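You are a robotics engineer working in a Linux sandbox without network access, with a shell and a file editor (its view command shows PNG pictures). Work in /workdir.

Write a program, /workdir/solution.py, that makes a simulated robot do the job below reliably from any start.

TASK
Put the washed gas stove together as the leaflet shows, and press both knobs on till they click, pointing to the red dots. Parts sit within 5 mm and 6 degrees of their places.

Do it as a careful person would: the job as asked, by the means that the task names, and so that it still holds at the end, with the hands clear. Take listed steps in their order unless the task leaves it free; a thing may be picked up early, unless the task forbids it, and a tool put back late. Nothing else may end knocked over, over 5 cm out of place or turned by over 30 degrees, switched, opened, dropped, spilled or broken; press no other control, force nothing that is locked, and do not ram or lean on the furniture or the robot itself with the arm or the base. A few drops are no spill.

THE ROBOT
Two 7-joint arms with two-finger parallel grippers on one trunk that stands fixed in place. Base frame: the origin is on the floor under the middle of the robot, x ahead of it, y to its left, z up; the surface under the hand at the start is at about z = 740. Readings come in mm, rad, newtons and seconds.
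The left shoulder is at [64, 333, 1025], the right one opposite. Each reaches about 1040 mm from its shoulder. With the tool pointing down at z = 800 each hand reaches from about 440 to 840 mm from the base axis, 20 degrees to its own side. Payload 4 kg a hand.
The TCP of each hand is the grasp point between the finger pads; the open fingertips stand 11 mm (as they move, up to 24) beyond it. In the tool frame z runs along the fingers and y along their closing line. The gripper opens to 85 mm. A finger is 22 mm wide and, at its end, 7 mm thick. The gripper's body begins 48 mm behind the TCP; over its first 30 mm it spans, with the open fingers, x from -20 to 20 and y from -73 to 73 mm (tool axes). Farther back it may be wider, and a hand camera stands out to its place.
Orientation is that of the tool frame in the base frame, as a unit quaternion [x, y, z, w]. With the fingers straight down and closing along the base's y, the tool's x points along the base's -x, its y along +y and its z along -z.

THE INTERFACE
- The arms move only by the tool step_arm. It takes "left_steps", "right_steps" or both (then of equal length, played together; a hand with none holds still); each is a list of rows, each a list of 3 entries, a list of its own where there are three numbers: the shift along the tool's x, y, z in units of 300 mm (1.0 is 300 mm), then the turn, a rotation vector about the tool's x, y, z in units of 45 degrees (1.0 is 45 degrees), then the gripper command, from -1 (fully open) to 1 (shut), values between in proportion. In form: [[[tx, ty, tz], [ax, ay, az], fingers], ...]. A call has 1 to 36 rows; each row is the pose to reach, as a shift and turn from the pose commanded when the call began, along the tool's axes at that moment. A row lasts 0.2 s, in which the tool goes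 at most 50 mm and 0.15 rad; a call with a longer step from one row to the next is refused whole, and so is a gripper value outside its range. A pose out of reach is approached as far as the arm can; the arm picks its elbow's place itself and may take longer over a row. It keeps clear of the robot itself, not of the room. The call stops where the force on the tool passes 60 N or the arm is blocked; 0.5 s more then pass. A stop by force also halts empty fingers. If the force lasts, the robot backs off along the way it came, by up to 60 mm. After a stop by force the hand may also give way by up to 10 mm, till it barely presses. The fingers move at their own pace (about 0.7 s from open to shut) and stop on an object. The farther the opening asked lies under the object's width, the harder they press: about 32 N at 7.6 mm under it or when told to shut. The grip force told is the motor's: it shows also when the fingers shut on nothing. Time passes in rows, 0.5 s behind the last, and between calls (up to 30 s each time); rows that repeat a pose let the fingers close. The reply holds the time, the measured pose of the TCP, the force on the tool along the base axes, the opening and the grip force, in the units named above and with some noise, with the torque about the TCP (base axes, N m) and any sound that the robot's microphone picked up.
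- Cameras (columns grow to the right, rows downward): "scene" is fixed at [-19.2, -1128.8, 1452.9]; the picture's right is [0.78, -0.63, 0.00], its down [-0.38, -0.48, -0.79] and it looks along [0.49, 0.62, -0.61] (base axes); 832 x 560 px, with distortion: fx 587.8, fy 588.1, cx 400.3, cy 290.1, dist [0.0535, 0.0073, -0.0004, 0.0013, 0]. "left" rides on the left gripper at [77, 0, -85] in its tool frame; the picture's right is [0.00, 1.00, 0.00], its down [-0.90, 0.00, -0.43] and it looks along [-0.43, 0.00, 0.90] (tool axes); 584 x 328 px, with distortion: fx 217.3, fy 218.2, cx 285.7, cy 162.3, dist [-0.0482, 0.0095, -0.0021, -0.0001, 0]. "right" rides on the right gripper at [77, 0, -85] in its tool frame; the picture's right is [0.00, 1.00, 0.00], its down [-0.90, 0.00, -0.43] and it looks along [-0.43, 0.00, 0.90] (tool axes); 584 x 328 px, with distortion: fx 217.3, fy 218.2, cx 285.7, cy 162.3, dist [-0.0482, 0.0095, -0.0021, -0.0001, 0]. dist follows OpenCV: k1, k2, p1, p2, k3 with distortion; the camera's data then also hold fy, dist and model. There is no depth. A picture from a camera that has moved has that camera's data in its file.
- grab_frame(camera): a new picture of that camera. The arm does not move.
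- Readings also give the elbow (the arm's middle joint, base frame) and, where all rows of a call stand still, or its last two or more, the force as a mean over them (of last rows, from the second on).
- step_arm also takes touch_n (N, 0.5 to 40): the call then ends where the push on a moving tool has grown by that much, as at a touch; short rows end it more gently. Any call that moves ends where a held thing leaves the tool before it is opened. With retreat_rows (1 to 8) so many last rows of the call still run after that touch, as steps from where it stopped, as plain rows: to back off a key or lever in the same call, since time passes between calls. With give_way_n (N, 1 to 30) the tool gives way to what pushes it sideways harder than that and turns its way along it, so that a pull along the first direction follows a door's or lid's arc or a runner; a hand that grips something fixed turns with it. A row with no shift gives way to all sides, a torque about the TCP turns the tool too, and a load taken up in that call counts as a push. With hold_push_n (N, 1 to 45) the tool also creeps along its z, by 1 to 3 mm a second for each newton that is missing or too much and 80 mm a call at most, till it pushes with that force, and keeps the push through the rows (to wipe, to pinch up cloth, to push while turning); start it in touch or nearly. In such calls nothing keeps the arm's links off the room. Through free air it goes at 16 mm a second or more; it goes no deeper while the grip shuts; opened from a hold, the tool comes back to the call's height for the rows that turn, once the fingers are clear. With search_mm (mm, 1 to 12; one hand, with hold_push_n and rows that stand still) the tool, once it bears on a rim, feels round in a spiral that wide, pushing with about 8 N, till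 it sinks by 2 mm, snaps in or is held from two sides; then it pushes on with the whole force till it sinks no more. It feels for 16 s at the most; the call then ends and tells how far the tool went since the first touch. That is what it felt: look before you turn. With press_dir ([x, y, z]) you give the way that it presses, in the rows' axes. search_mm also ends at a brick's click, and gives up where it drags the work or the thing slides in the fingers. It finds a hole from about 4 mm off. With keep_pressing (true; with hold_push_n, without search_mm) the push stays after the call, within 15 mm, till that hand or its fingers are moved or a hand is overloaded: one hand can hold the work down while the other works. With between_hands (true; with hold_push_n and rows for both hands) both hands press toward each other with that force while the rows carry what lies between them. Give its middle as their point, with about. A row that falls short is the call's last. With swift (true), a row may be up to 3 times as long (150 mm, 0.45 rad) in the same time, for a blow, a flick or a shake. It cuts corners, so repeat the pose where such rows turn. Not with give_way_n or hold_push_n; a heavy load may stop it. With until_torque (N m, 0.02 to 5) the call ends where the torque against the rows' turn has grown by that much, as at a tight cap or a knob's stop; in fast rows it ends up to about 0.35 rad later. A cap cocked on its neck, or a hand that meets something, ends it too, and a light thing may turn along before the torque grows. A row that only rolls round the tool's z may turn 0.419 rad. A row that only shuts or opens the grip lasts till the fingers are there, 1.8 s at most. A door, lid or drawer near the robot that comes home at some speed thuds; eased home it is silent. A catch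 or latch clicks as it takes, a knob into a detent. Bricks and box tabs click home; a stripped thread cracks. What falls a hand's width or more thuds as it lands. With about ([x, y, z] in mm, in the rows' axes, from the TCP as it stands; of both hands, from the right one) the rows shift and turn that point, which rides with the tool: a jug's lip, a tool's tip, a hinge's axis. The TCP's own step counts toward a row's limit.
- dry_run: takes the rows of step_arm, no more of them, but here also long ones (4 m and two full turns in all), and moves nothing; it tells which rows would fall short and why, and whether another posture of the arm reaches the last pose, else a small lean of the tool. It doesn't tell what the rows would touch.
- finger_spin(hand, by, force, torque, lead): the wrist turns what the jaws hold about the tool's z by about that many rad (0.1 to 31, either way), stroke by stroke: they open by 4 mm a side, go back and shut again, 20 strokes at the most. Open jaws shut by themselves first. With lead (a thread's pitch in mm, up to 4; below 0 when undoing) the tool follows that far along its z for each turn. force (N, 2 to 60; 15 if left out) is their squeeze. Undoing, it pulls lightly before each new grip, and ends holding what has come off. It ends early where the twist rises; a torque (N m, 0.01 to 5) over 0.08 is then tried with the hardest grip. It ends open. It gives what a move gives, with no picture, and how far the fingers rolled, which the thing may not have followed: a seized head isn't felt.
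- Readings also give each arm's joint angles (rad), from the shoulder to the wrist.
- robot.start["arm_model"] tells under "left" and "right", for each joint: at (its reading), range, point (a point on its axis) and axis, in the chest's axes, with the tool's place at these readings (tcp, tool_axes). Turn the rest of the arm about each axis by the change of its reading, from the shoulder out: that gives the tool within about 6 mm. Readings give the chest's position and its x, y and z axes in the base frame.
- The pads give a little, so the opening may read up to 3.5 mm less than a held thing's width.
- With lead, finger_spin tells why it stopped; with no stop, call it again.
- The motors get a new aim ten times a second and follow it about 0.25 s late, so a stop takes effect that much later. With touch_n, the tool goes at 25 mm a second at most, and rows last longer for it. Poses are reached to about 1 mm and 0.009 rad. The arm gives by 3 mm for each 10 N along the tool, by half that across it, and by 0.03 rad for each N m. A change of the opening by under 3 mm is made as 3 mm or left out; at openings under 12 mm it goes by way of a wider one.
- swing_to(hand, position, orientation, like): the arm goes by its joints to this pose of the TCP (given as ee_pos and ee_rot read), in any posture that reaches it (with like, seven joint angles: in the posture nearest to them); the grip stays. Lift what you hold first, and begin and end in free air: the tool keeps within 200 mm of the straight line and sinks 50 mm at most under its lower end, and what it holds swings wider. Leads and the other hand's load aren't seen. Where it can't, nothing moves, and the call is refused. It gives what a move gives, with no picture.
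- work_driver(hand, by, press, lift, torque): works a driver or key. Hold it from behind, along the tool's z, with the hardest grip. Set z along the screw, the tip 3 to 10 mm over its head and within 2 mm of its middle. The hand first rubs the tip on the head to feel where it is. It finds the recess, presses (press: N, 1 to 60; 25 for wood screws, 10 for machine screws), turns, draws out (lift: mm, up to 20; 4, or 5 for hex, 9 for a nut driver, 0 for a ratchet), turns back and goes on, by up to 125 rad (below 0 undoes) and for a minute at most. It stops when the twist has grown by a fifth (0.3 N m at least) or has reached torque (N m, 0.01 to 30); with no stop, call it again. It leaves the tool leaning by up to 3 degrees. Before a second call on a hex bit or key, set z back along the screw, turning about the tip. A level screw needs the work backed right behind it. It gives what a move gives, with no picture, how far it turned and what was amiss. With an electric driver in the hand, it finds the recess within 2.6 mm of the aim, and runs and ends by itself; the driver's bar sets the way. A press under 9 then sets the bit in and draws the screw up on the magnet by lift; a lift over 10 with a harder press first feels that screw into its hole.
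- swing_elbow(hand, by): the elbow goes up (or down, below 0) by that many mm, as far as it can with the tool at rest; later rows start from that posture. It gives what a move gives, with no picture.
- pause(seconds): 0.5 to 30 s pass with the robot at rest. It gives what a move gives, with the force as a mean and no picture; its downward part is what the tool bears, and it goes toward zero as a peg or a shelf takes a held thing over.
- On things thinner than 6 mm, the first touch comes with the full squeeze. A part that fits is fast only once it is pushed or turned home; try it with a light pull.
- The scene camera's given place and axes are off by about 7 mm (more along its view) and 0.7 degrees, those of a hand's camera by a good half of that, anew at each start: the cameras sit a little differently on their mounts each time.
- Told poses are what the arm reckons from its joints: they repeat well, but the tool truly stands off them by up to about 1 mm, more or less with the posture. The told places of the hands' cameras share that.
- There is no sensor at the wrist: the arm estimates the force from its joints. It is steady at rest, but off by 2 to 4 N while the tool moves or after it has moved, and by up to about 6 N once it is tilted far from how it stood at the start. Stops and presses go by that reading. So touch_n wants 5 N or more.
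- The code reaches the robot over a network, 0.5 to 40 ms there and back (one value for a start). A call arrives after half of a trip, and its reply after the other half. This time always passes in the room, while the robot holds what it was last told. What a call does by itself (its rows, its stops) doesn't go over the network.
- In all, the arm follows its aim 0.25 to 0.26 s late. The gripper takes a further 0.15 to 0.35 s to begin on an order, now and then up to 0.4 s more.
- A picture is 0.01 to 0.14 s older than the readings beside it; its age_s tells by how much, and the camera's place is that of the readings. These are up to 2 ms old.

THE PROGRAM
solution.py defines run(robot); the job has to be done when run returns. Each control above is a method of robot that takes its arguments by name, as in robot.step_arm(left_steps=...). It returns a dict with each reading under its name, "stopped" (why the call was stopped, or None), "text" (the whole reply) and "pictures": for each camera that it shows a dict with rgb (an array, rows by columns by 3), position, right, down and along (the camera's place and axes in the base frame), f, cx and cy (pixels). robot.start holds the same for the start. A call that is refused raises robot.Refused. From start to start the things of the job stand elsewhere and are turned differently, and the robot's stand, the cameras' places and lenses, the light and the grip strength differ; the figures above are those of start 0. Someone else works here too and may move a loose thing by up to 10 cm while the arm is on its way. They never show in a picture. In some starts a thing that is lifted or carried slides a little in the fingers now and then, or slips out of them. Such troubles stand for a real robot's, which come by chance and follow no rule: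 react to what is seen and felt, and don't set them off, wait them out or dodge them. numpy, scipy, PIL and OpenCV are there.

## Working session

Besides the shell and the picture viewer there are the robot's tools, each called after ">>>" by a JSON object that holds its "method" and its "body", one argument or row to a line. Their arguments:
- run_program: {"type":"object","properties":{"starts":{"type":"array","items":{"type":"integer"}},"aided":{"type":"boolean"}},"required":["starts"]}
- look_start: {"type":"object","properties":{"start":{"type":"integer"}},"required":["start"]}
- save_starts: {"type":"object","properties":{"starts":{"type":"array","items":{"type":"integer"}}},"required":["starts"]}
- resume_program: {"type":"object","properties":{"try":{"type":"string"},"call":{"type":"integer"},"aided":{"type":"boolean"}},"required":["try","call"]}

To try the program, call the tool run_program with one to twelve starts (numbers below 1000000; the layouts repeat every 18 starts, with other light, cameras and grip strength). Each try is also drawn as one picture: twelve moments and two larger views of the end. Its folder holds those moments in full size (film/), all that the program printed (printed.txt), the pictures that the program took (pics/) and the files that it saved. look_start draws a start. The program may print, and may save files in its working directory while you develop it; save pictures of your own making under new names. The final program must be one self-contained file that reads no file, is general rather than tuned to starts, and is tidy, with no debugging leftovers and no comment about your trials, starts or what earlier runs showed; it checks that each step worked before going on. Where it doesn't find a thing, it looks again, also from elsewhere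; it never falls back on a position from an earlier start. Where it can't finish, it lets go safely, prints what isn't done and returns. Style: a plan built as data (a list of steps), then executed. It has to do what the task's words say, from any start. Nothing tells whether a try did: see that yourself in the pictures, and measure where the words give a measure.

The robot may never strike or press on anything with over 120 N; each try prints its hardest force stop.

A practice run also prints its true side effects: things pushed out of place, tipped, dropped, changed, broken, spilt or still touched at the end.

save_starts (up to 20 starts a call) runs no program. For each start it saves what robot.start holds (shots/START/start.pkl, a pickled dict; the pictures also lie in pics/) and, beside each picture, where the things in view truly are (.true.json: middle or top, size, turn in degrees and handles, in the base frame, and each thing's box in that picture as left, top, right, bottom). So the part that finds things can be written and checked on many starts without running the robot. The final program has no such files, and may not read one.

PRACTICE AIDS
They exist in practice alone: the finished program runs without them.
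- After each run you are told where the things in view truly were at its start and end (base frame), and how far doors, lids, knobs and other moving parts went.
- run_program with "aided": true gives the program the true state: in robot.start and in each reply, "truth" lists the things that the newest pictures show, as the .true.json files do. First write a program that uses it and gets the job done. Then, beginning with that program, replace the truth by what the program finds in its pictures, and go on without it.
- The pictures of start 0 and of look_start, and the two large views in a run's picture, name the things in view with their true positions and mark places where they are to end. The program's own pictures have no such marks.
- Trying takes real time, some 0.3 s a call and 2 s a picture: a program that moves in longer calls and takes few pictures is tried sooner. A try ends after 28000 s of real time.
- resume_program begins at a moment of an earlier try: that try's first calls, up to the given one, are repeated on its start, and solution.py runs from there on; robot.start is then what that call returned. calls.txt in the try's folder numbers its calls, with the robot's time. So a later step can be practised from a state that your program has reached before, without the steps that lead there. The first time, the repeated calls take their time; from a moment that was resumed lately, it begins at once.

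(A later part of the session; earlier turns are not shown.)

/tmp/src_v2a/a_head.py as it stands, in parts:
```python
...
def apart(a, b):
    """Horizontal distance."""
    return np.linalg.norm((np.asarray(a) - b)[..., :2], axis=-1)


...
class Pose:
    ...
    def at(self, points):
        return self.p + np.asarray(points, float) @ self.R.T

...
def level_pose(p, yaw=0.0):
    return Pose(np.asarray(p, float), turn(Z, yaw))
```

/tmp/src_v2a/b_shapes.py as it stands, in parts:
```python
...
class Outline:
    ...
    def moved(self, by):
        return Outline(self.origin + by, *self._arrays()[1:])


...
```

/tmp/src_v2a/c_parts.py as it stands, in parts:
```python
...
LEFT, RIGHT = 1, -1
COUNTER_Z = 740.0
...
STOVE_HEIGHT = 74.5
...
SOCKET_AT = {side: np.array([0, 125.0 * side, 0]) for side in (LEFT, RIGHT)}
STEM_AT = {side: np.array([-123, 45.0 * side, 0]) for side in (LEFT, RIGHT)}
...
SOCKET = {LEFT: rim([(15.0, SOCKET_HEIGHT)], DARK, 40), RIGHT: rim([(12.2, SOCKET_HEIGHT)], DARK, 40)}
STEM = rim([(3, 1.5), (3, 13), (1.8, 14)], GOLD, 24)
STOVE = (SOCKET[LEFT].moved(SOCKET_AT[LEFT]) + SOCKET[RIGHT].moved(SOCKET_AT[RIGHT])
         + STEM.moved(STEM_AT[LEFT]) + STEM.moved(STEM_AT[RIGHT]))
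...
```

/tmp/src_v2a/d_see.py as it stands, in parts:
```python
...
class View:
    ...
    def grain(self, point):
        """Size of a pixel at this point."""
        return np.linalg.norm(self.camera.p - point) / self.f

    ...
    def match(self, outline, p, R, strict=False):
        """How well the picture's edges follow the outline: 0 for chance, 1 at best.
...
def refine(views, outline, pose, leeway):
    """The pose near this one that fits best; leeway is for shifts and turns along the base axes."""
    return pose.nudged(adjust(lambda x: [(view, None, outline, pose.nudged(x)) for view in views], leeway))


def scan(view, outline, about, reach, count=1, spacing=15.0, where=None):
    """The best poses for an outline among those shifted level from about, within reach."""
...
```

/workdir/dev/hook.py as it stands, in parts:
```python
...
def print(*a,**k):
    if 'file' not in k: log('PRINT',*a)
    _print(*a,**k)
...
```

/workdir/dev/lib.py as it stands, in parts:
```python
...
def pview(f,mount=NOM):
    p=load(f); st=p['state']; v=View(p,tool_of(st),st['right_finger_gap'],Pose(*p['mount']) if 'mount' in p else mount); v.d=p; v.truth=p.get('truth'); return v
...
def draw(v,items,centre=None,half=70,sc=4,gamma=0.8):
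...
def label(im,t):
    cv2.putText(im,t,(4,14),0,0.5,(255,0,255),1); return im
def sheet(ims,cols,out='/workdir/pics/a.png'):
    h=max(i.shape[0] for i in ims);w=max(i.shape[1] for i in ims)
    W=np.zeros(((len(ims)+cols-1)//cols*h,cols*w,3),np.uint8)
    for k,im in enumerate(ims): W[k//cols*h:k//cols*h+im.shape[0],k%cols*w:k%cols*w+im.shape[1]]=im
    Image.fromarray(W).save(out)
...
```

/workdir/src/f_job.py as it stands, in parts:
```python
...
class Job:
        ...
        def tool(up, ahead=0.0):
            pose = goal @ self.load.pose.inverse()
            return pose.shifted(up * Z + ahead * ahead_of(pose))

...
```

>>> {"method": "run_program", "body": {
  "starts": [44,45,46,47,48,49]
}}

```text
start 44: the program ran to its end; ended at 618 s after 352 calls; force stops 0; side effects: none; picture: runs/024_start44/film.png
truly, at the start (base frame, mm): gas stove middle [400.0, -400.0, 784.0], turned -90.0 degrees; drip tray middle [289.0, -793.0, 750.0], turned -28.0 degrees; large burner head middle [422.0, -904.0, 757.0], turned -28.0 degrees; large brass burner cap middle [314.0, -927.0, 754.0], turned -28.0 degrees; pan support middle [470.0, -754.0, 770.0], turned -28.0 degrees; drip tray middle [403.0, -27.0, 750.0], turned -48.0 degrees; small burner head middle [506.0, 113.0, 757.0], turned -48.0 degrees; small brass burner cap middle [396.0, 109.0, 754.0], turned -48.0 degrees; pan support middle [589.0, -22.0, 770.0], turned -48.0 degrees; stove knob middle [524.0, -878.0, 756.0], turned -48.0 degrees; stove knob middle [611.0, 112.0, 756.0], turned -118.0 degrees; light blue tray middle [506.0, 28.0, 745.0], turned -93.0 degrees; leaflet middle [679.0, -397.0, 873.0], turned -91.0 degrees; blue glass cloth middle [331.0, 277.0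, 760.0], its own corners [[372.0, 215.0, 753.0], [301.0, 253.0, 741.0], [293.0, 318.0, 741.0], [387.0, 290.0, 757.0]], 21% lying open; red dishcloth middle [479.0, 288.0, 757.0], its own corners [[489.0, 296.0, 741.0], [453.0, 258.0, 741.0], [463.0, 356.0, 755.0], [538.0, 328.0, 741.0]], 21% lying open
truly, at the end (base frame, mm): gas stove middle [400.0, -400.0, 784.0], turned -90.0 degrees; drip tray middle [425.0, -265.0, 821.0], turned -25.0 degrees; large burner head middle [424.0, -266.0, 830.0], turned -28.0 degrees; large brass burner cap middle [425.0, -265.0, 847.0], turned -28.0 degrees; pan support middle [426.0, -515.0, 841.0], turned -45.0 degrees; drip tray middle [425.0, -515.0, 821.0], turned -50.0 degrees; small burner head middle [425.0, -516.0, 830.0], turned -48.0 degrees; small brass burner cap middle [424.0, -516.0, 847.0], turned -53.0 degrees; pan support middle [425.0, -265.0, 841.0], turned -45.0 degrees; stove knob middle [302.0, -436.0, 829.0], turned -90.0 degrees; stove knob middle [302.0, -346.0, 829.0], turned -90.0 degrees; blue glass cloth middle [331.0, 277.0, 760.0], its own corners [[372.0, 215.0, 753.0], [301.0, 253.0, 741.0], [293.0, 318.0, 741.0], [387.0, 290.0, 757.0]], 21% lying open; red dishcloth middle [479.0, 288.0, 757.0], its own corners [[489.0, 296.0, 741.0], [453.0, 258.0, 741.0], [463.0, 356.0, 755.0], [538.0, 328.0, 741.0]], 21% lying open; leaflet middle [679.0, -397.0, 873.0], turned -91.0 degrees; blue tray middle [402.0, -822.0, 745.0], turned -73.0 degrees
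fit the large burner head on the left: the fingers missed the large burner head
fit the small burner cap on the right: the arm was stopped: stopped in row 4 (right hand): the held thing left the tool; the commanded pose is now the measured one
The stove is put together.

start 45: the program ran to its end; ended at 54 s after 21 calls; force stops 0; side effects: none; picture: runs/024_start45/film.png
truly, at the start (base frame, mm): gas stove middle [400.0, -451.0, 784.0], turned -90.0 degrees; drip tray middle [388.0, -785.0, 750.0], turned -52.0 degrees; large burner head middle [465.0, -940.0, 757.0], turned -52.0 degrees; large brass burner cap middle [357.0, -917.0, 754.0], turned -52.0 degrees; pan support middle [570.0, -821.0, 770.0], turned -52.0 degrees; drip tray middle [354.0, -79.0, 750.0], turned -55.0 degrees; small burner head middle [473.0, 46.0, 757.0], turned -55.0 degrees; small brass burner cap middle [363.0, 56.0, 754.0], turned -55.0 degrees; pan support middle [539.0, -98.0, 770.0], turned -55.0 degrees; stove knob middle [569.0, -957.0, 756.0], turned -72.0 degrees; stove knob middle [578.0, 32.0, 756.0], turned -125.0 degrees; light blue tray middle [463.0, -38.0, 745.0], turned -100.0 degrees; leaflet middle [674.0, -449.0, 873.0], turned -88.0 degrees; blue tray middle [480.0, -856.0, 745.0], turned -97.0 degrees; red dishcloth middle [479.0, 238.0, 757.0], its own corners [[489.0, 246.0, 741.0], [453.0, 208.0, 741.0], [463.0, 306.0, 755.0], [538.0, 278.0, 741.0]], 21% lying open; blue glass cloth middle [331.0, 227.0, 760.0], its own corners [[372.0, 165.0, 753.0], [301.0, 203.0, 741.0], [293.0, 268.0, 741.0], [387.0, 240.0, 757.0]], 21% lying open
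truly, at the end (base frame, mm): gas stove middle [400.0, -451.0, 784.0], turned -90.0 degrees; drip tray middle [388.0, -785.0, 750.0], turned -52.0 degrees; large burner head middle [465.0, -940.0, 757.0], turned -52.0 degrees; large brass burner cap middle [357.0, -917.0, 754.0], turned -52.0 degrees; pan support middle [570.0, -821.0, 770.0], turned -52.0 degrees; drip tray middle [354.0, -79.0, 750.0], turned -55.0 degrees; small burner head middle [473.0, 46.0, 757.0], turned -55.0 degrees; small brass burner cap middle [363.0, 56.0, 754.0], turned -55.0 degrees; pan support middle [539.0, -98.0, 770.0], turned -55.0 degrees; stove knob middle [569.0, -957.0, 756.0], turned -72.0 degrees; stove knob middle [578.0, 32.0, 756.0], turned -125.0 degrees; blue glass cloth middle [331.0, 227.0, 760.0], its own corners [[372.0, 165.0, 753.0], [301.0, 203.0, 741.0], [293.0, 268.0, 741.0], [387.0, 240.0, 757.0]], 21% lying open; red dishcloth middle [479.0, 238.0, 757.0], its own corners [[489.0, 246.0, 741.0], [453.0, 208.0, 741.0], [463.0, 306.0, 755.0], [538.0, 278.0, 741.0]], 21% lying open; leaflet middle [674.0, -449.0, 873.0], turned -88.0 degrees
find the stove: the stove is not to be seen
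find the stove: the stove is not to be seen
Not done: find the stove; look over the washed parts; fit the drip tray on the left; fit the drip tray on the right; fit the large burner head on the left; fit the small burner head on the right; fit the large burner cap on the left; fit the small burner cap on the right; fit the pan support on the left; fit the pan support on the right; fit the knob on the left; fit the knob on the right; check the large burner cap on the left; check the small burner cap on the right; check the pan support on the left; check the pan support on the right; check the knob on the left; check the knob on the right

start 46: the program ran to its end; ended at 528 s after 315 calls; force stops 0; side effects: none; picture: runs/024_start46/film.png
truly, at the start (base frame, mm): gas stove middle [450.0, -401.0, 784.0], turned -90.0 degrees; drip tray middle [396.0, -772.0, 750.0], turned -39.0 degrees; large burner head middle [506.0, -906.0, 757.0], turned -39.0 degrees; large brass burner cap middle [396.0, -908.0, 754.0], turned -39.0 degrees; pan support middle [582.0, -767.0, 770.0], turned -39.0 degrees; drip tray middle [465.0, -54.0, 750.0], turned -44.0 degrees; small burner head middle [556.0, 94.0, 757.0], turned -44.0 degrees; small brass burner cap middle [447.0, 81.0, 754.0], turned -44.0 degrees; pan support middle [649.0, -34.0, 770.0], turned -44.0 degrees; stove knob middle [611.0, -900.0, 756.0], turned -59.0 degrees; stove knob middle [661.0, 101.0, 756.0], turned -114.0 degrees; light blue tray middle [563.0, 9.0, 745.0], turned -89.0 degrees; blue tray middle [502.0, -821.0, 745.0], turned -84.0 degrees; leaflet middle [739.0, -401.0, 873.0], turned -93.0 degrees; red dishcloth middle [529.0, 288.0, 757.0], its own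 corners [[539.0, 296.0, 741.0], [503.0, 258.0, 741.0], [513.0, 356.0, 755.0], [588.0, 328.0, 741.0]], 21% lying open
truly, at the end (base frame, mm): gas stove middle [450.0, -401.0, 784.0], turned -90.0 degrees; drip tray middle [475.0, -515.0, 821.0], turned -40.0 degrees; large burner head middle [475.0, -267.0, 830.0], turned -24.0 degrees; large brass burner cap middle [474.0, -267.0, 847.0], turned -34.0 degrees; pan support middle [475.0, -515.0, 841.0], turned -45.0 degrees; drip tray middle [476.0, -267.0, 821.0], turned -42.0 degrees; small burner head middle [475.0, -517.0, 830.0], turned -43.0 degrees; small brass burner cap middle [475.0, -518.0, 847.0], turned -39.0 degrees; pan support middle [476.0, -266.0, 841.0], turned -45.0 degrees; stove knob middle [352.0, -436.0, 829.0], turned -90.0 degrees; stove knob middle [352.0, -346.0, 829.0], turned -90.0 degrees; blue glass cloth middle [381.0, 277.0, 760.0], its own corners [[422.0, 215.0, 753.0], [351.0, 253.0, 741.0], [343.0, 318.0, 741.0], [437.0, 290.0, 757.0]], 21% lying open; leaflet middle [739.0, -401.0, 873.0], turned -93.0 degrees; red dishcloth middle [529.0, 288.0, 757.0], its own corners [[539.0, 296.0, 741.0], [503.0, 258.0, 741.0], [513.0, 356.0, 755.0], [588.0, 328.0, 741.0]], 21% lying open; blue tray middle [502.0, -821.0, 745.0], turned -84.0 degrees
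The stove is put together.

start 47: the program ran to its end; ended at 537 s after 321 calls; force stops 0; side effects: none; picture: runs/024_start47/film.png
truly, at the start (base frame, mm): gas stove middle [450.0, -401.0, 784.0], turned -90.0 degrees; drip tray middle [387.0, -780.0, 750.0], turned -42.0 degrees; large burner head middle [489.0, -919.0, 757.0], turned -42.0 degrees; large brass burner cap middle [379.0, -915.0, 754.0], turned -42.0 degrees; pan support middle [572.0, -784.0, 770.0], turned -42.0 degrees; drip tray middle [412.0, -42.0, 750.0], turned -46.0 degrees; small burner head middle [511.0, 101.0, 757.0], turned -46.0 degrees; small brass burner cap middle [401.0, 94.0, 754.0], turned -46.0 degrees; pan support middle [598.0, -32.0, 770.0], turned -46.0 degrees; stove knob middle [595.0, -918.0, 756.0], turned -62.0 degrees; stove knob middle [616.0, 103.0, 756.0], turned -116.0 degrees; light blue tray middle [514.0, 16.0, 745.0], turned -91.0 degrees; leaflet middle [721.0, -415.0, 873.0], turned -88.0 degrees
truly, at the end (base frame, mm): gas stove middle [450.0, -401.0, 784.0], turned -90.0 degrees; drip tray middle [476.0, -516.0, 821.0], turned -41.0 degrees; large burner head middle [476.0, -266.0, 830.0], turned -27.0 degrees; large brass burner cap middle [476.0, -267.0, 847.0], turned -42.0 degrees; pan support middle [476.0, -516.0, 841.0], turned -45.0 degrees; drip tray middle [475.0, -266.0, 821.0], turned -46.0 degrees; small burner head middle [475.0, -516.0, 830.0], turned -46.0 degrees; small brass burner cap middle [475.0, -517.0, 847.0], turned -52.0 degrees; pan support middle [476.0, -265.0, 841.0], turned -45.0 degrees; stove knob middle [352.0, -436.0, 829.0], turned -90.0 degrees; stove knob middle [352.0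, -346.0, 829.0], turned -90.0 degrees; blue glass cloth middle [381.0, 277.0, 760.0], its own corners [[422.0, 215.0, 753.0], [351.0, 253.0, 741.0], [343.0, 318.0, 741.0], [437.0, 290.0, 757.0]], 21% lying open; leaflet middle [721.0, -415.0, 873.0], turned -88.0 degrees; red dishcloth middle [529.0, 288.0, 757.0], its own corners [[539.0, 296.0, 741.0], [503.0, 258.0, 741.0], [513.0, 356.0, 755.0], [588.0, 328.0, 741.0]], 21% lying open; blue tray middle [490.0, -834.0, 745.0], turned -87.0 degrees
fit the knob on the left: the fingers missed the knob
The stove is put together.

start 48: the program ran to its end; ended at 525 s after 314 calls; force stops 0; side effects: none; picture: runs/024_start48/film.png
truly, at the start (base frame, mm): gas stove middle [450.0, -351.0, 784.0], turned -90.0 degrees; drip tray middle [430.0, -686.0, 750.0], turned -57.0 degrees; large burner head middle [491.0, -848.0, 757.0], turned -57.0 degrees; large brass burner cap middle [386.0, -814.0, 754.0], turned -57.0 degrees; pan support middle [607.0, -740.0, 770.0], turned -57.0 degrees; drip tray middle [457.0, 6.0, 750.0], turned -41.0 degrees; small burner head middle [541.0, 157.0, 757.0], turned -41.0 degrees; small brass burner cap middle [432.0, 139.0, 754.0], turned -41.0 degrees; pan support middle [640.0, 34.0, 770.0], turned -41.0 degrees; stove knob middle [593.0, -875.0, 756.0], turned -77.0 degrees; stove knob middle [645.0, 170.0, 756.0], turned -111.0 degrees; leaflet middle [730.0, -311.0, 873.0], turned -89.0 degrees; light blue tray middle [552.0, 73.0, 745.0], turned -86.0 degrees
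truly, at the end (base frame, mm): gas stove middle [450.0, -351.0, 784.0], turned -90.0 degrees; drip tray middle [475.0, -467.0, 821.0], turned -58.0 degrees; large burner head middle [474.0, -216.0, 830.0], turned -60.0 degrees; large brass burner cap middle [473.0, -216.0, 847.0], turned -61.0 degrees; pan support middle [474.0, -466.0, 841.0], turned -45.0 degrees; drip tray middle [475.0, -215.0, 821.0], turned -40.0 degrees; small burner head middle [474.0, -466.0, 830.0], turned -40.0 degrees; small brass burner cap middle [474.0, -467.0, 847.0], turned -41.0 degrees; pan support middle [474.0, -214.0, 841.0], turned -45.0 degrees; stove knob middle [352.0, -386.0, 829.0], turned -90.0 degrees; stove knob middle [352.0, -296.0, 829.0], turned -90.0 degrees; blue glass cloth middle [381.0, 327.0, 760.0], its own corners [[422.0, 265.0, 753.0], [351.0, 303.0, 741.0], [343.0, 368.0, 741.0], [437.0, 340.0, 757.0]], 21% lying open; red dishcloth middle [529.0, 338.0, 757.0], its own corners [[539.0, 346.0, 741.0], [503.0, 308.0, 741.0], [513.0, 406.0, 755.0], [588.0, 378.0, 741.0]], 21% lying open; leaflet middle [730.0, -311.0, 873.0], turned -89.0 degrees; blue tray middle [514.0, -766.0, 745.0], turned -102.0 degrees
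The stove is put together.

start 49: the program ran to its end; ended at 544 s after 318 calls; force stops 0; side effects: none; picture: runs/024_start49/film.png
truly, at the start (base frame, mm): gas stove middle [450.0, -351.0, 784.0], turned -90.0 degrees; drip tray middle [378.0, -698.0, 750.0], turned -42.0 degrees; large burner head middle [480.0, -838.0, 757.0], turned -42.0 degrees; large brass burner cap middle [370.0, -834.0, 754.0], turned -42.0 degrees; pan support middle [563.0, -703.0, 770.0], turned -42.0 degrees; drip tray middle [484.0, -17.0, 750.0], turned -40.0 degrees; small burner head middle [565.0, 136.0, 757.0], turned -40.0 degrees; small brass burner cap middle [456.0, 116.0, 754.0], turned -40.0 degrees; pan support middle [667.0, 15.0, 770.0], turned -40.0 degrees; stove knob middle [585.0, -837.0, 756.0], turned -62.0 degrees; stove knob middle [669.0, 151.0, 756.0], turned -110.0 degrees; blue tray middle [481.0, -753.0, 745.0], turned -87.0 degrees; light blue tray middle [578.0, 52.0, 745.0], turned -85.0 degrees; leaflet middle [712.0, -337.0, 873.0], turned -84.0 degrees
truly, at the end (base frame, mm): gas stove middle [450.0, -350.0, 784.0], turned -90.0 degrees; drip tray middle [474.0, -466.0, 821.0], turned -42.0 degrees; large burner head middle [474.0, -215.0, 830.0], turned -42.0 degrees; large brass burner cap middle [474.0, -215.0, 847.0], turned -42.0 degrees; pan support middle [475.0, -466.0, 841.0], turned -45.0 degrees; drip tray middle [474.0, -215.0, 821.0], turned -40.0 degrees; small burner head middle [474.0, -466.0, 830.0], turned -40.0 degrees; small brass burner cap middle [473.0, -466.0, 847.0], turned -39.0 degrees; pan support middle [474.0, -217.0, 841.0], turned -45.0 degrees; stove knob middle [352.0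, -386.0, 829.0], turned -91.0 degrees; stove knob middle [352.0, -296.0, 829.0], turned -90.0 degrees; blue glass cloth middle [381.0, 327.0, 760.0], its own corners [[422.0, 265.0, 753.0], [351.0, 303.0, 741.0], [343.0, 368.0, 741.0], [437.0, 340.0, 757.0]], 21% lying open; leaflet middle [712.0, -337.0, 873.0], turned -84.0 degrees; red dishcloth middle [529.0, 338.0, 757.0], its own corners [[539.0, 346.0, 741.0], [503.0, 308.0, 741.0], [513.0, 406.0, 755.0], [588.0, 378.0, 741.0]], 21% lying open; blue tray middle [481.0, -753.0, 745.0], turned -87.0 degrees
fit the knob on the left: the fingers missed the knob
The stove is put together.
```

```bash
cd /workdir && ls runs/024_start45 runs/024_start45/pics | head -60; cat runs/024_start45/log.txt; cat dev/lib.py
```

```text
runs/024_start45:
calls.txt
film
film.png
log.txt
p001.pkl
p002.pkl
p003.pkl
p004.pkl
p005.pkl
p006.pkl
p007.pkl
p008.pkl
p009.pkl
p010.pkl
pics
printed.txt
solution.py

runs/024_start45/pics:
000_left.json
000_left.png
000_right.json
000_right.png
000_scene.json
000_scene.png
004_right.json
004_right.png
007_right.json
007_right.png
010_right.json
010_right.png
013_right.json
013_right.png
016_right.json
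016_right.png
018_right.json
018_right.png
021_right.json
021_right.png
024_right.json
024_right.png
027_right.json
027_right.png
030_right.json
030_right.png
   28 p005 PRINT find the stove: the stove is not to be seen
   54 p010 PRINT find the stove: the stove is not to be seen
   54 p010 PRINT Not done: find the stove; look over the washed parts; fit the drip tray on the left; fit the drip tray on the right; fit the large burner head on the left; fit the small burner head on the right; fit the large burner cap on the left; fit the small burner cap on the right; fit the pan support on the left; fit the pan support on the right; fit the knob on the left; fit the knob on the right; check the large burner cap on the left; check the small burner cap on the right; check the pan support on the left; check the pan support on the right; check the knob on the left; check the knob on the right
import pickle,glob,json,sys,time
from PIL import Image
for _f in sorted(glob.glob('/workdir/src/*.py')): exec(compile(open(_f).read(),_f,'exec'))
def load(f):
    d=pickle.load(open(f,'rb'))
    if 'rgb' in d and d['rgb'].ndim<3: d['rgb']=cv2.imdecode(d['rgb'],1)
    return d
def trace(*a): pass
def tool_of(st,h='right'): return Pose(np.array(st[h+'_ee_pos'],float),Rotation.from_quat(st[h+'_ee_rot']).as_matrix())
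NOM=Pose(np.zeros(3))
def mount_of(x): return NOM.nudged(np.asarray(x,float))
def pview(f,mount=NOM):
    p=load(f); st=p['state']; v=View(p,tool_of(st),st['right_finger_gap'],Pose(*p['mount']) if 'mount' in p else mount); v.d=p; v.truth=p.get('truth'); return v
def sview(i,h):
    s=load(f'/workdir/shots/{i}/start.pkl'); v=View(s['pictures'][h],tool_of(s,h),s[h+'_finger_gap'],NOM)
    v.truth=json.load(open(f'/workdir/shots/{i}/pics/000_{h}.true.json'))['things']; return v
TN={'drip tray':DRIP_TRAY,'large burner head':LARGE_HEAD,'small burner head':SMALL_HEAD,'large brass burner cap':LARGE_CAP,'small brass burner cap':SMALL_CAP,'pan support':SUPPORT,'stove knob':KNOB}
def draw(v,items,centre=None,half=70,sc=4,gamma=0.8):
    if centre is None: u0,v0,w,h=0,0,640,360
    else:
        u,vv=v.pixels(np.array(centre,float)); u0,v0,w,h=int(u-half),int(vv-half),2*half,2*half
    im=cv2.warpAffine(v.rgb,np.array([[sc,0,-u0*sc],[0,sc,-v0*sc]],float),(int(w*sc),int(h*sc)),flags=cv2.INTER_CUBIC)
    im=np.ascontiguousarray((255*(np.clip(im,0,255)/255)**gamma).astype(np.uint8))
    cols=[(255,0,0),(0,255,0),(255,0,255),(0,255,255),(255,255,0)]
    for k,(o,pose) in enumerate(items):
        uv,n=v.trace(o,pose.p,pose.R); free=v.cells(uv)[2]
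        for q,f in zip((uv-[u0,v0])*sc,free): cv2.circle(im,(int(round(q[0])),int(round(q[1]))),1,cols[k%5] if f else (90,90,255),-1)
    return np.ascontiguousarray(im[::-1,::-1])
def label(im,t):
    cv2.putText(im,t,(4,14),0,0.5,(255,0,255),1); return im
def sheet(ims,cols,out='/workdir/pics/a.png'):
    h=max(i.shape[0] for i in ims);w=max(i.shape[1] for i in ims)
    W=np.zeros(((len(ims)+cols-1)//cols*h,cols*w,3),np.uint8)
    for k,im in enumerate(ims): W[k//cols*h:k//cols*h+im.shape[0],k%cols*w:k%cols*w+im.shape[1]]=im
    Image.fromarray(W).save(out)
np.set_printoptions(precision=2,suppress=True,linewidth=200)
def calof(d):
    a=pickle.load(open(d+'cal.pk','rb')); return Pose(a[0],a[1]),Pose(a[2],a[3])
```

View /workdir/runs/024_start45/film.png

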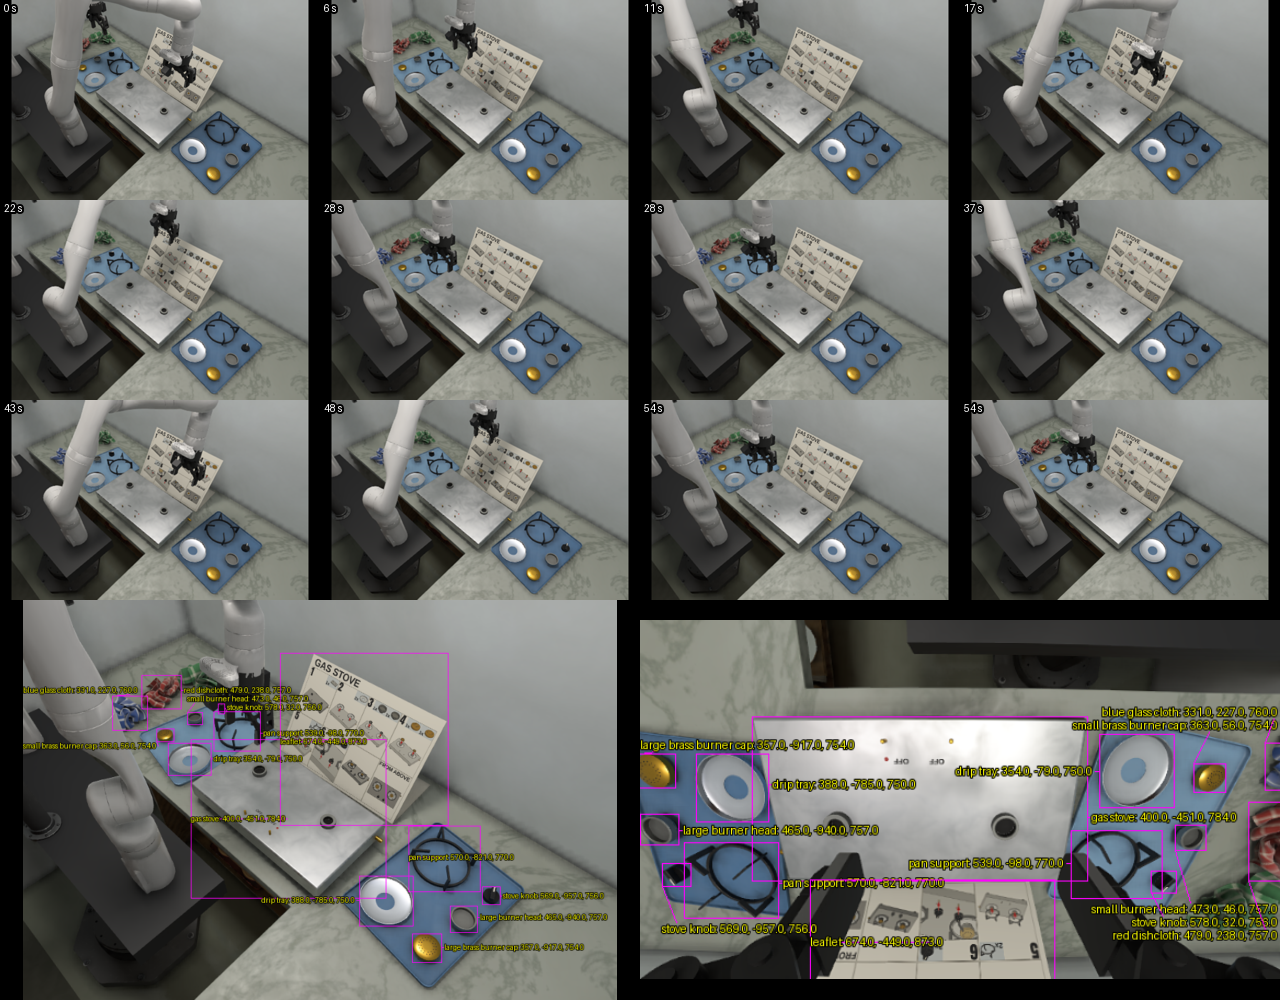

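```bash
cd /workdir && cat > dev/fs.py <<'EOF'
exec(open('/workdir/dev/lib.py').read())
ims=[]
for k in range(1,6):
    v=pview(f'runs/024_start45/p{k:03d}.pkl')
    centre = v.tool.p * [1, 1, 0] + (COUNTER_Z + STOVE_HEIGHT) * Z
    lefts, rights = (scan(v, SOCKET[side], Pose(centre), 380, count=6) for side in (LEFT, RIGHT))
    print(k,[ (a.p[:2].round(), round(float(v.match(SOCKET[LEFT],a.p,a.R)),2)) for a in lefts]); print('  ',[(a.p[:2].round(), round(float(v.match(SOCKET[RIGHT],a.p,a.R)),2)) for a in rights])
    pairs = [(a.p, b.p) for a in lefts for b in rights if abs(apart(a.p, b.p) - 250) < 15]
    poses = [level_pose((a + b) / 2, np.degrees(np.arctan2(b[0] - a[0], a[1] - b[1]))) for a, b in pairs]
    poses = [refine([v], STOVE, pose, (4, 4, 6, 0.1, 0.1, 2)) for pose in poses]
    for p in poses: print('    ',p.p,round(p.yaw,1),'%.2f'%v.match(STOVE,p.p,p.R),['%.2f'%v.match(o,p.p,p.R) for o in (SOCKET[LEFT].moved(SOCKET_AT[LEFT]),SOCKET[RIGHT].moved(SOCKET_AT[RIGHT]),STEM.moved(STEM_AT[LEFT]),STEM.moved(STEM_AT[RIGHT]))])
    best=max(poses,key=lambda p:v.match(STOVE,p.p,p.R),default=None)
    if k in (1,5): ims.append(draw(v,[(STOVE,best)] if best else [],None,sc=2))
sheet(ims,1)
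EOF
OMP_NUM_THREADS=1 python dev/fs.py
```

```text
1 [(array([ 423., -309.]), 1.0), (array([ 423., -574.]), 0.98), (array([549., -31.]), 0.94), (array([ 670., -440.]), 0.94), (array([ 625., -482.]), 0.85), (array([ 667., -325.]), 0.8)]
   [(array([ 423., -574.]), 1.0), (array([ 667., -440.]), 0.97), (array([ 612., -519.]), 0.89), (array([552., -23.]), 0.84), (array([ 622., -477.]), 0.83), (array([ 423., -311.]), 0.82)]
     [ 518.7  -391.68  825.45] 50.1 0.53 ['1.00', '0.75', '-0.10', '-0.00']
     [ 420.8  -445.58  815.58] 180.0 0.42 ['0.43', '0.43', '0.35', '0.48']
     [ 523.36 -399.43  815.25] -130.4 0.22 ['0.45', '0.43', '-0.02', '-0.27']
     [ 544.45 -318.01  815.45] -93.4 0.68 ['0.74', '0.63', '0.00', '0.66']
2 [(array([ 421., -322.]), 0.99), (array([544.,  -0.]), 0.88), (array([555.,  13.]), 0.86), (array([ 722., -249.]), 0.79), (array([612., 196.]), 0.78), (array([555., 167.]), 0.78)]
   [(array([547.,   2.]), 0.9), (array([555., 172.]), 0.81), (array([ 767., -304.]), 0.81), (array([ 730., -252.]), 0.8), (array([ 560., -155.]), 0.79), (array([ 607., -278.]), 0.78)]
3 [(array([ 425., -294.]), 0.99), (array([ 425., -559.]), 0.97), (array([ 538., -904.]), 0.96), (array([ 611., -622.]), 0.95), (array([ 611., -575.]), 0.81), (array([ 724., -680.]), 0.78)]
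   [(array([ 422., -559.]), 0.99), (array([ 538., -904.]), 0.9), (array([ 614., -520.]), 0.81), (array([ 724., -678.]), 0.77), (array([ 590., -759.]), 0.76), (array([ 538., -919.]), 0.75)]
     [ 506.58 -660.87  814.16] 39.1 0.55 ['0.72', '0.62', '0.45', '0.26']
4 [(array([569., -31.]), 0.92), (array([ 865., -319.]), 0.79), (array([ 417., -309.]), 0.74), (array([ 912., -196.]), 0.74), (array([ 912., -246.]), 0.73), (array([ 842., -285.]), 0.73)]
   [(array([ 648., -440.]), 0.92), (array([ 829., -429.]), 0.87), (array([ 624., -364.]), 0.85), (array([ 831., -539.]), 0.84), (array([ 420., -309.]), 0.8), (array([ 823., -243.]), 0.8)]
     [ 761.24 -379.98  809.62] -61.2 0.54 ['0.63', '0.83', '-0.06', '0.21']
     [ 748.42 -342.45  809.09] -79.9 0.54 ['0.62', '0.80', '0.00', '-0.01']
     [ 867.43 -310.85  817.47] -19.0 0.54 ['0.40', '0.86', '0.00', '0.10']
     [ 747.51 -362.03  814.36] -52.2 0.53 ['0.56', '0.86', '0.35', '-0.04']
     [ 838.29 -410.41  815.8 ] -2.5 0.47 ['0.68', '0.49', '0.01', '0.55']
5 [(array([ 430., -309.]), 1.0), (array([ 430., -574.]), 0.98), (array([ 687., -442.]), 0.94), (array([ 626., -482.]), 0.9), (array([ 611., -280.]), 0.84), (array([ 613., -532.]), 0.84)]
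   [(array([ 430., -574.]), 1.0), (array([ 687., -442.]), 0.94), (array([432., -23.]), 0.83), (array([ 595., -282.]), 0.81), (array([ 613., -532.]), 0.81), (array([ 595., -416.]), 0.8)]
     [ 426.07 -436.63  822.69] -0.3 0.33 ['1.00', '-0.05', '0.05', '0.12']
     [ 607.55 -406.31  818.89] 0.7 0.50 ['0.85', '0.80', '-0.06', '-0.04']
     [ 604.71 -407.19  813.94] -175.6 0.50 ['0.83', '0.80', '0.09', '-0.14']
```

View /workdir/pics/a.png

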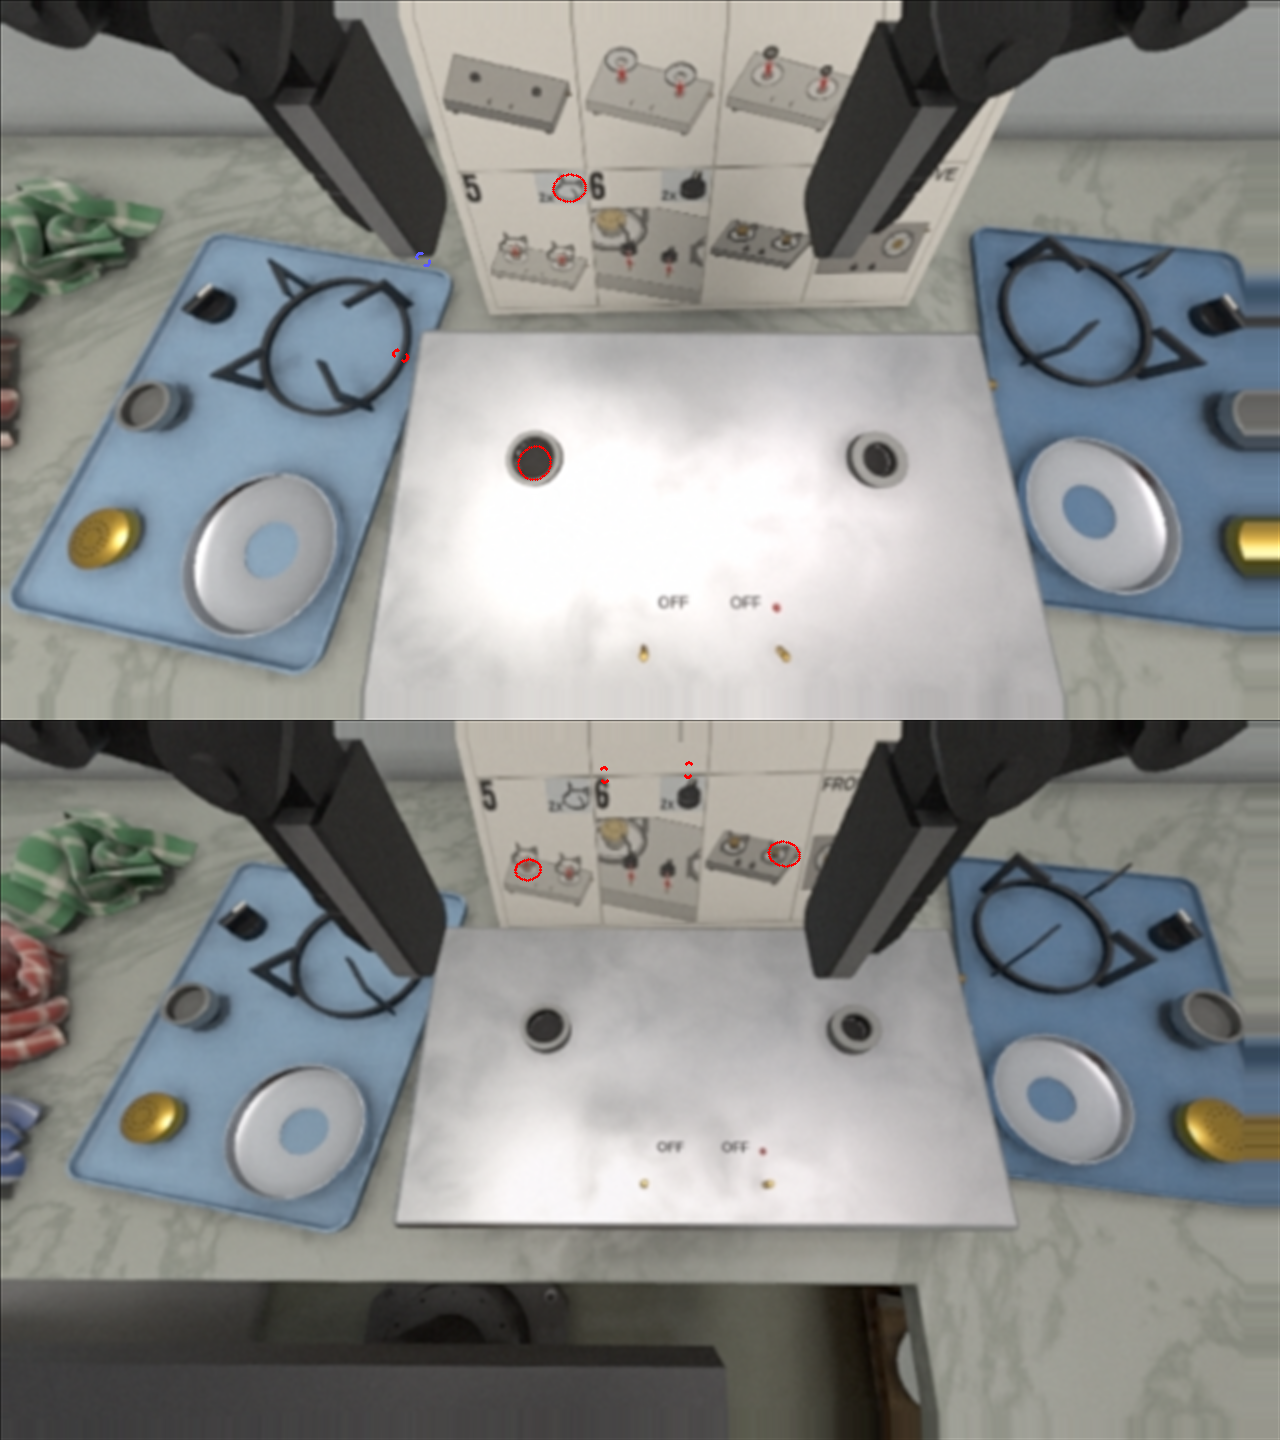

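```bash
cd /workdir && grep -h " stove \[" runs/*/log.txt | awk '{$1="";$2="";print}' | sort -u | tail -50; cat runs/024_start45/pics/004_right.json | head -40
```

```text
  stove [ 424.5 -341. 814. ] 0.26 [4. 2.6 6.5] [ 1.1 -0.4 -2.1]
  stove [ 424.7 -341. 814.5] 0.11 [-5.7 4.9 7.4] [-0.6 3.1 -2.9]
  stove [ 424.8 -391.4 814.2] 0.36 [ 7.1 -4.1 3.9] [-4.6 1.1 -2.9]
  stove [ 425. -341. 814.1] -0.06 [-0.6 2.1 11. ] [ 3.1 -2.4 0.4]
  stove [ 425.1 -391.3 814.7] -0.01 [ 3.9 -1.3 1.9] [-1.6 -1.3 1. ]
  stove [ 425.1 -440.6 814.4] -0.06 [-3.4 1.7 1. ] [ 2.9 -1.9 -3.3]
  stove [ 425.2 -340.6 814.8] 0.32 [ 3.8 -0.4 2.4] [ 2.5 1.8 -3.6]
  stove [ 425.2 -340.7 814.8] 0.27 [ 3.7 -0.3 2.3] [ 2.9 2.1 -3.2]
  stove [ 425.3 -342.5 814.9] -0.32 [ 1.7 -2.9 2.4] [-1.1 -2.5 3.1]
  stove [ 474.3 -341.1 813.9] -0.06 [ 0.7 -0.3 -1.3] [-3.2 -1.2 -2. ]
  stove [ 474.5 -341. 814.8] 0.15 [3.6 2. 1.7] [0. 1. 0.3]
  stove [ 474.5 -341.3 814.5] -0.27 [2.2 1.7 2.3] [ 1.4 -4. -4.5]
  stove [ 474.7 -340.8 814.4] 0.04 [-3.5 0.8 -4.3] [ 3.5 7.3 -1. ]
  stove [ 474.7 -341. 814.5] -0.19 [ 0.5 -2.7 3.3] [-3.4 -0.3 -0.9]
  stove [ 474.7 -341. 814.9] -0.09 [ 0.1 -2.3 2.9] [-2.9 0.6 -1.7]
  stove [ 474.7 -341.6 814.3] 0.17 [-1.8 -1.5 -0.1] [-1.4 4. -8.1]
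  stove [ 474.7 -390.8 814.6] 0.08 [ 1.6 -0. 2.8] [-1.4 -0. -2.3]
  stove [ 474.7 -391.4 814.4] 0.02 [-5. 0.2 4.3] [-1.1 -3.2 1.5]
  stove [ 474.8 -341.5 814.4] 0.07 [ 2.1 2.5 -4.6] [-4. 1.7 2.1]
  stove [ 474.9 -341.2 814.4] 0.25 [ 3.3 -1.6 -0.6] [-0.1 -1.5 -2.4]
  stove [ 474.9 -341.2 814.5] 0.1 [ 2.9 -1.2 -0.8] [ 0.7 -1.1 -0.7]
  stove [ 474.9 -341.5 814.4] -0.1 [ 5.3 0.6 -5.2] [-2.7 -0. 2.8]
  stove [ 475. -391.3 814.5] 0.22 [ 3.4 2.8 -6.4] [-7.5 -3.2 -1.6]
  stove [ 475.1 -391.3 814.4] 0.31 [ 3.6 2.9 -6.4] [-7.3 -3.2 -2.4]
  stove [ 475.2 -341.2 814.7] -0.04 [ 4.8 -0.9 1.8] [-2.3 0.9 -1.3]
  stove [ 475.2 -341.5 814.5] -0.21 [-0.7 5.6 2.7] [1.6 2.1 1.9]
  stove [ 475.2 -391.1 814.6] -0.05 [-1.3 -1.8 -5. ] [ 3.1 -4.4 2.5]
  stove [ 475.2 -391.3 814.8] 0.06 [-0.4 -1.1 -5.1] [ 0.7 -1.1 6.2]
  stove [ 475.3 -341.4 814.6] -0.28 [-0.6 5.7 2.7] [1.5 1.8 2.1]
  stove [ 475.3 -440.8 814.7] -0.18 [1.3 0.4 9. ] [-0.7 0.8 2.9]
  stove [ 475.4 -341.6 814.4] 0.02 [ 0.6 -2.7 -0.1] [ 0.6 -1.6 -0.6]
  stove [ 475.5 -341.3 814.4] 0.16 [ 3.1 -0.5 -1.7] [ 1.7 4. -1.7]
  stove [ 475.5 -391.5 814.6] 0.14 [ 1.1 -2.2 0.7] [-2.5 -1.5 -2.1]
  stove [ 524.9 -391. 813.8] 0.14 [3.5 5.2 8.3] [-0.5 1.4 -4.5]
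  stove [ 525.1 -341.1 814.2] 0.09 [-2.3 -3.6 0.8] [0.8 1.3 1.9]
  stove [ 525.5 -341.1 814.5] 0.02 [ 4.7 -2. 1. ] [ 3.2 -2.9 2.1]
{"position": [395.1, -389.3, 1163.5], "right": [0.0014, 1.0, 0.0004], "down": [0.9539, -0.0015, 0.3002], "along": [0.3002, 0.0, -0.9539], "f": 217.3, "cx": 285.7, "cy": 162.3, "fy": 218.2, "dist": [-0.0482, 0.0095, -0.0021, -0.0001, 0], "model": "radial", "age_s": 0.021}
```

```bash
cd /workdir && cat > dev/dots.py <<'EOF'
exec(open('/workdir/dev/lib.py').read())
ims=[]
for s in (44,46,47,48,49):
    d=f'runs/024_start{s}'
    fs=sorted(glob.glob(d+'/p*.pkl'))
    last=pview(fs[-1]); st=Pose(*last.d['stove'])
    for f in (fs[2],fs[-1]):
        v=pview(f); v.camera=v.told@Pose(*last.d['mount'])
        c=st.at([-110,0,0]); half=int(85/v.grain(c))
        ims.append(label(draw(v,[],c,half,160/half,1.0),f'{s}'))
sheet(ims,4)
EOF
OMP_NUM_THREADS=1 python dev/dots.py
```

```text
(no output)
```

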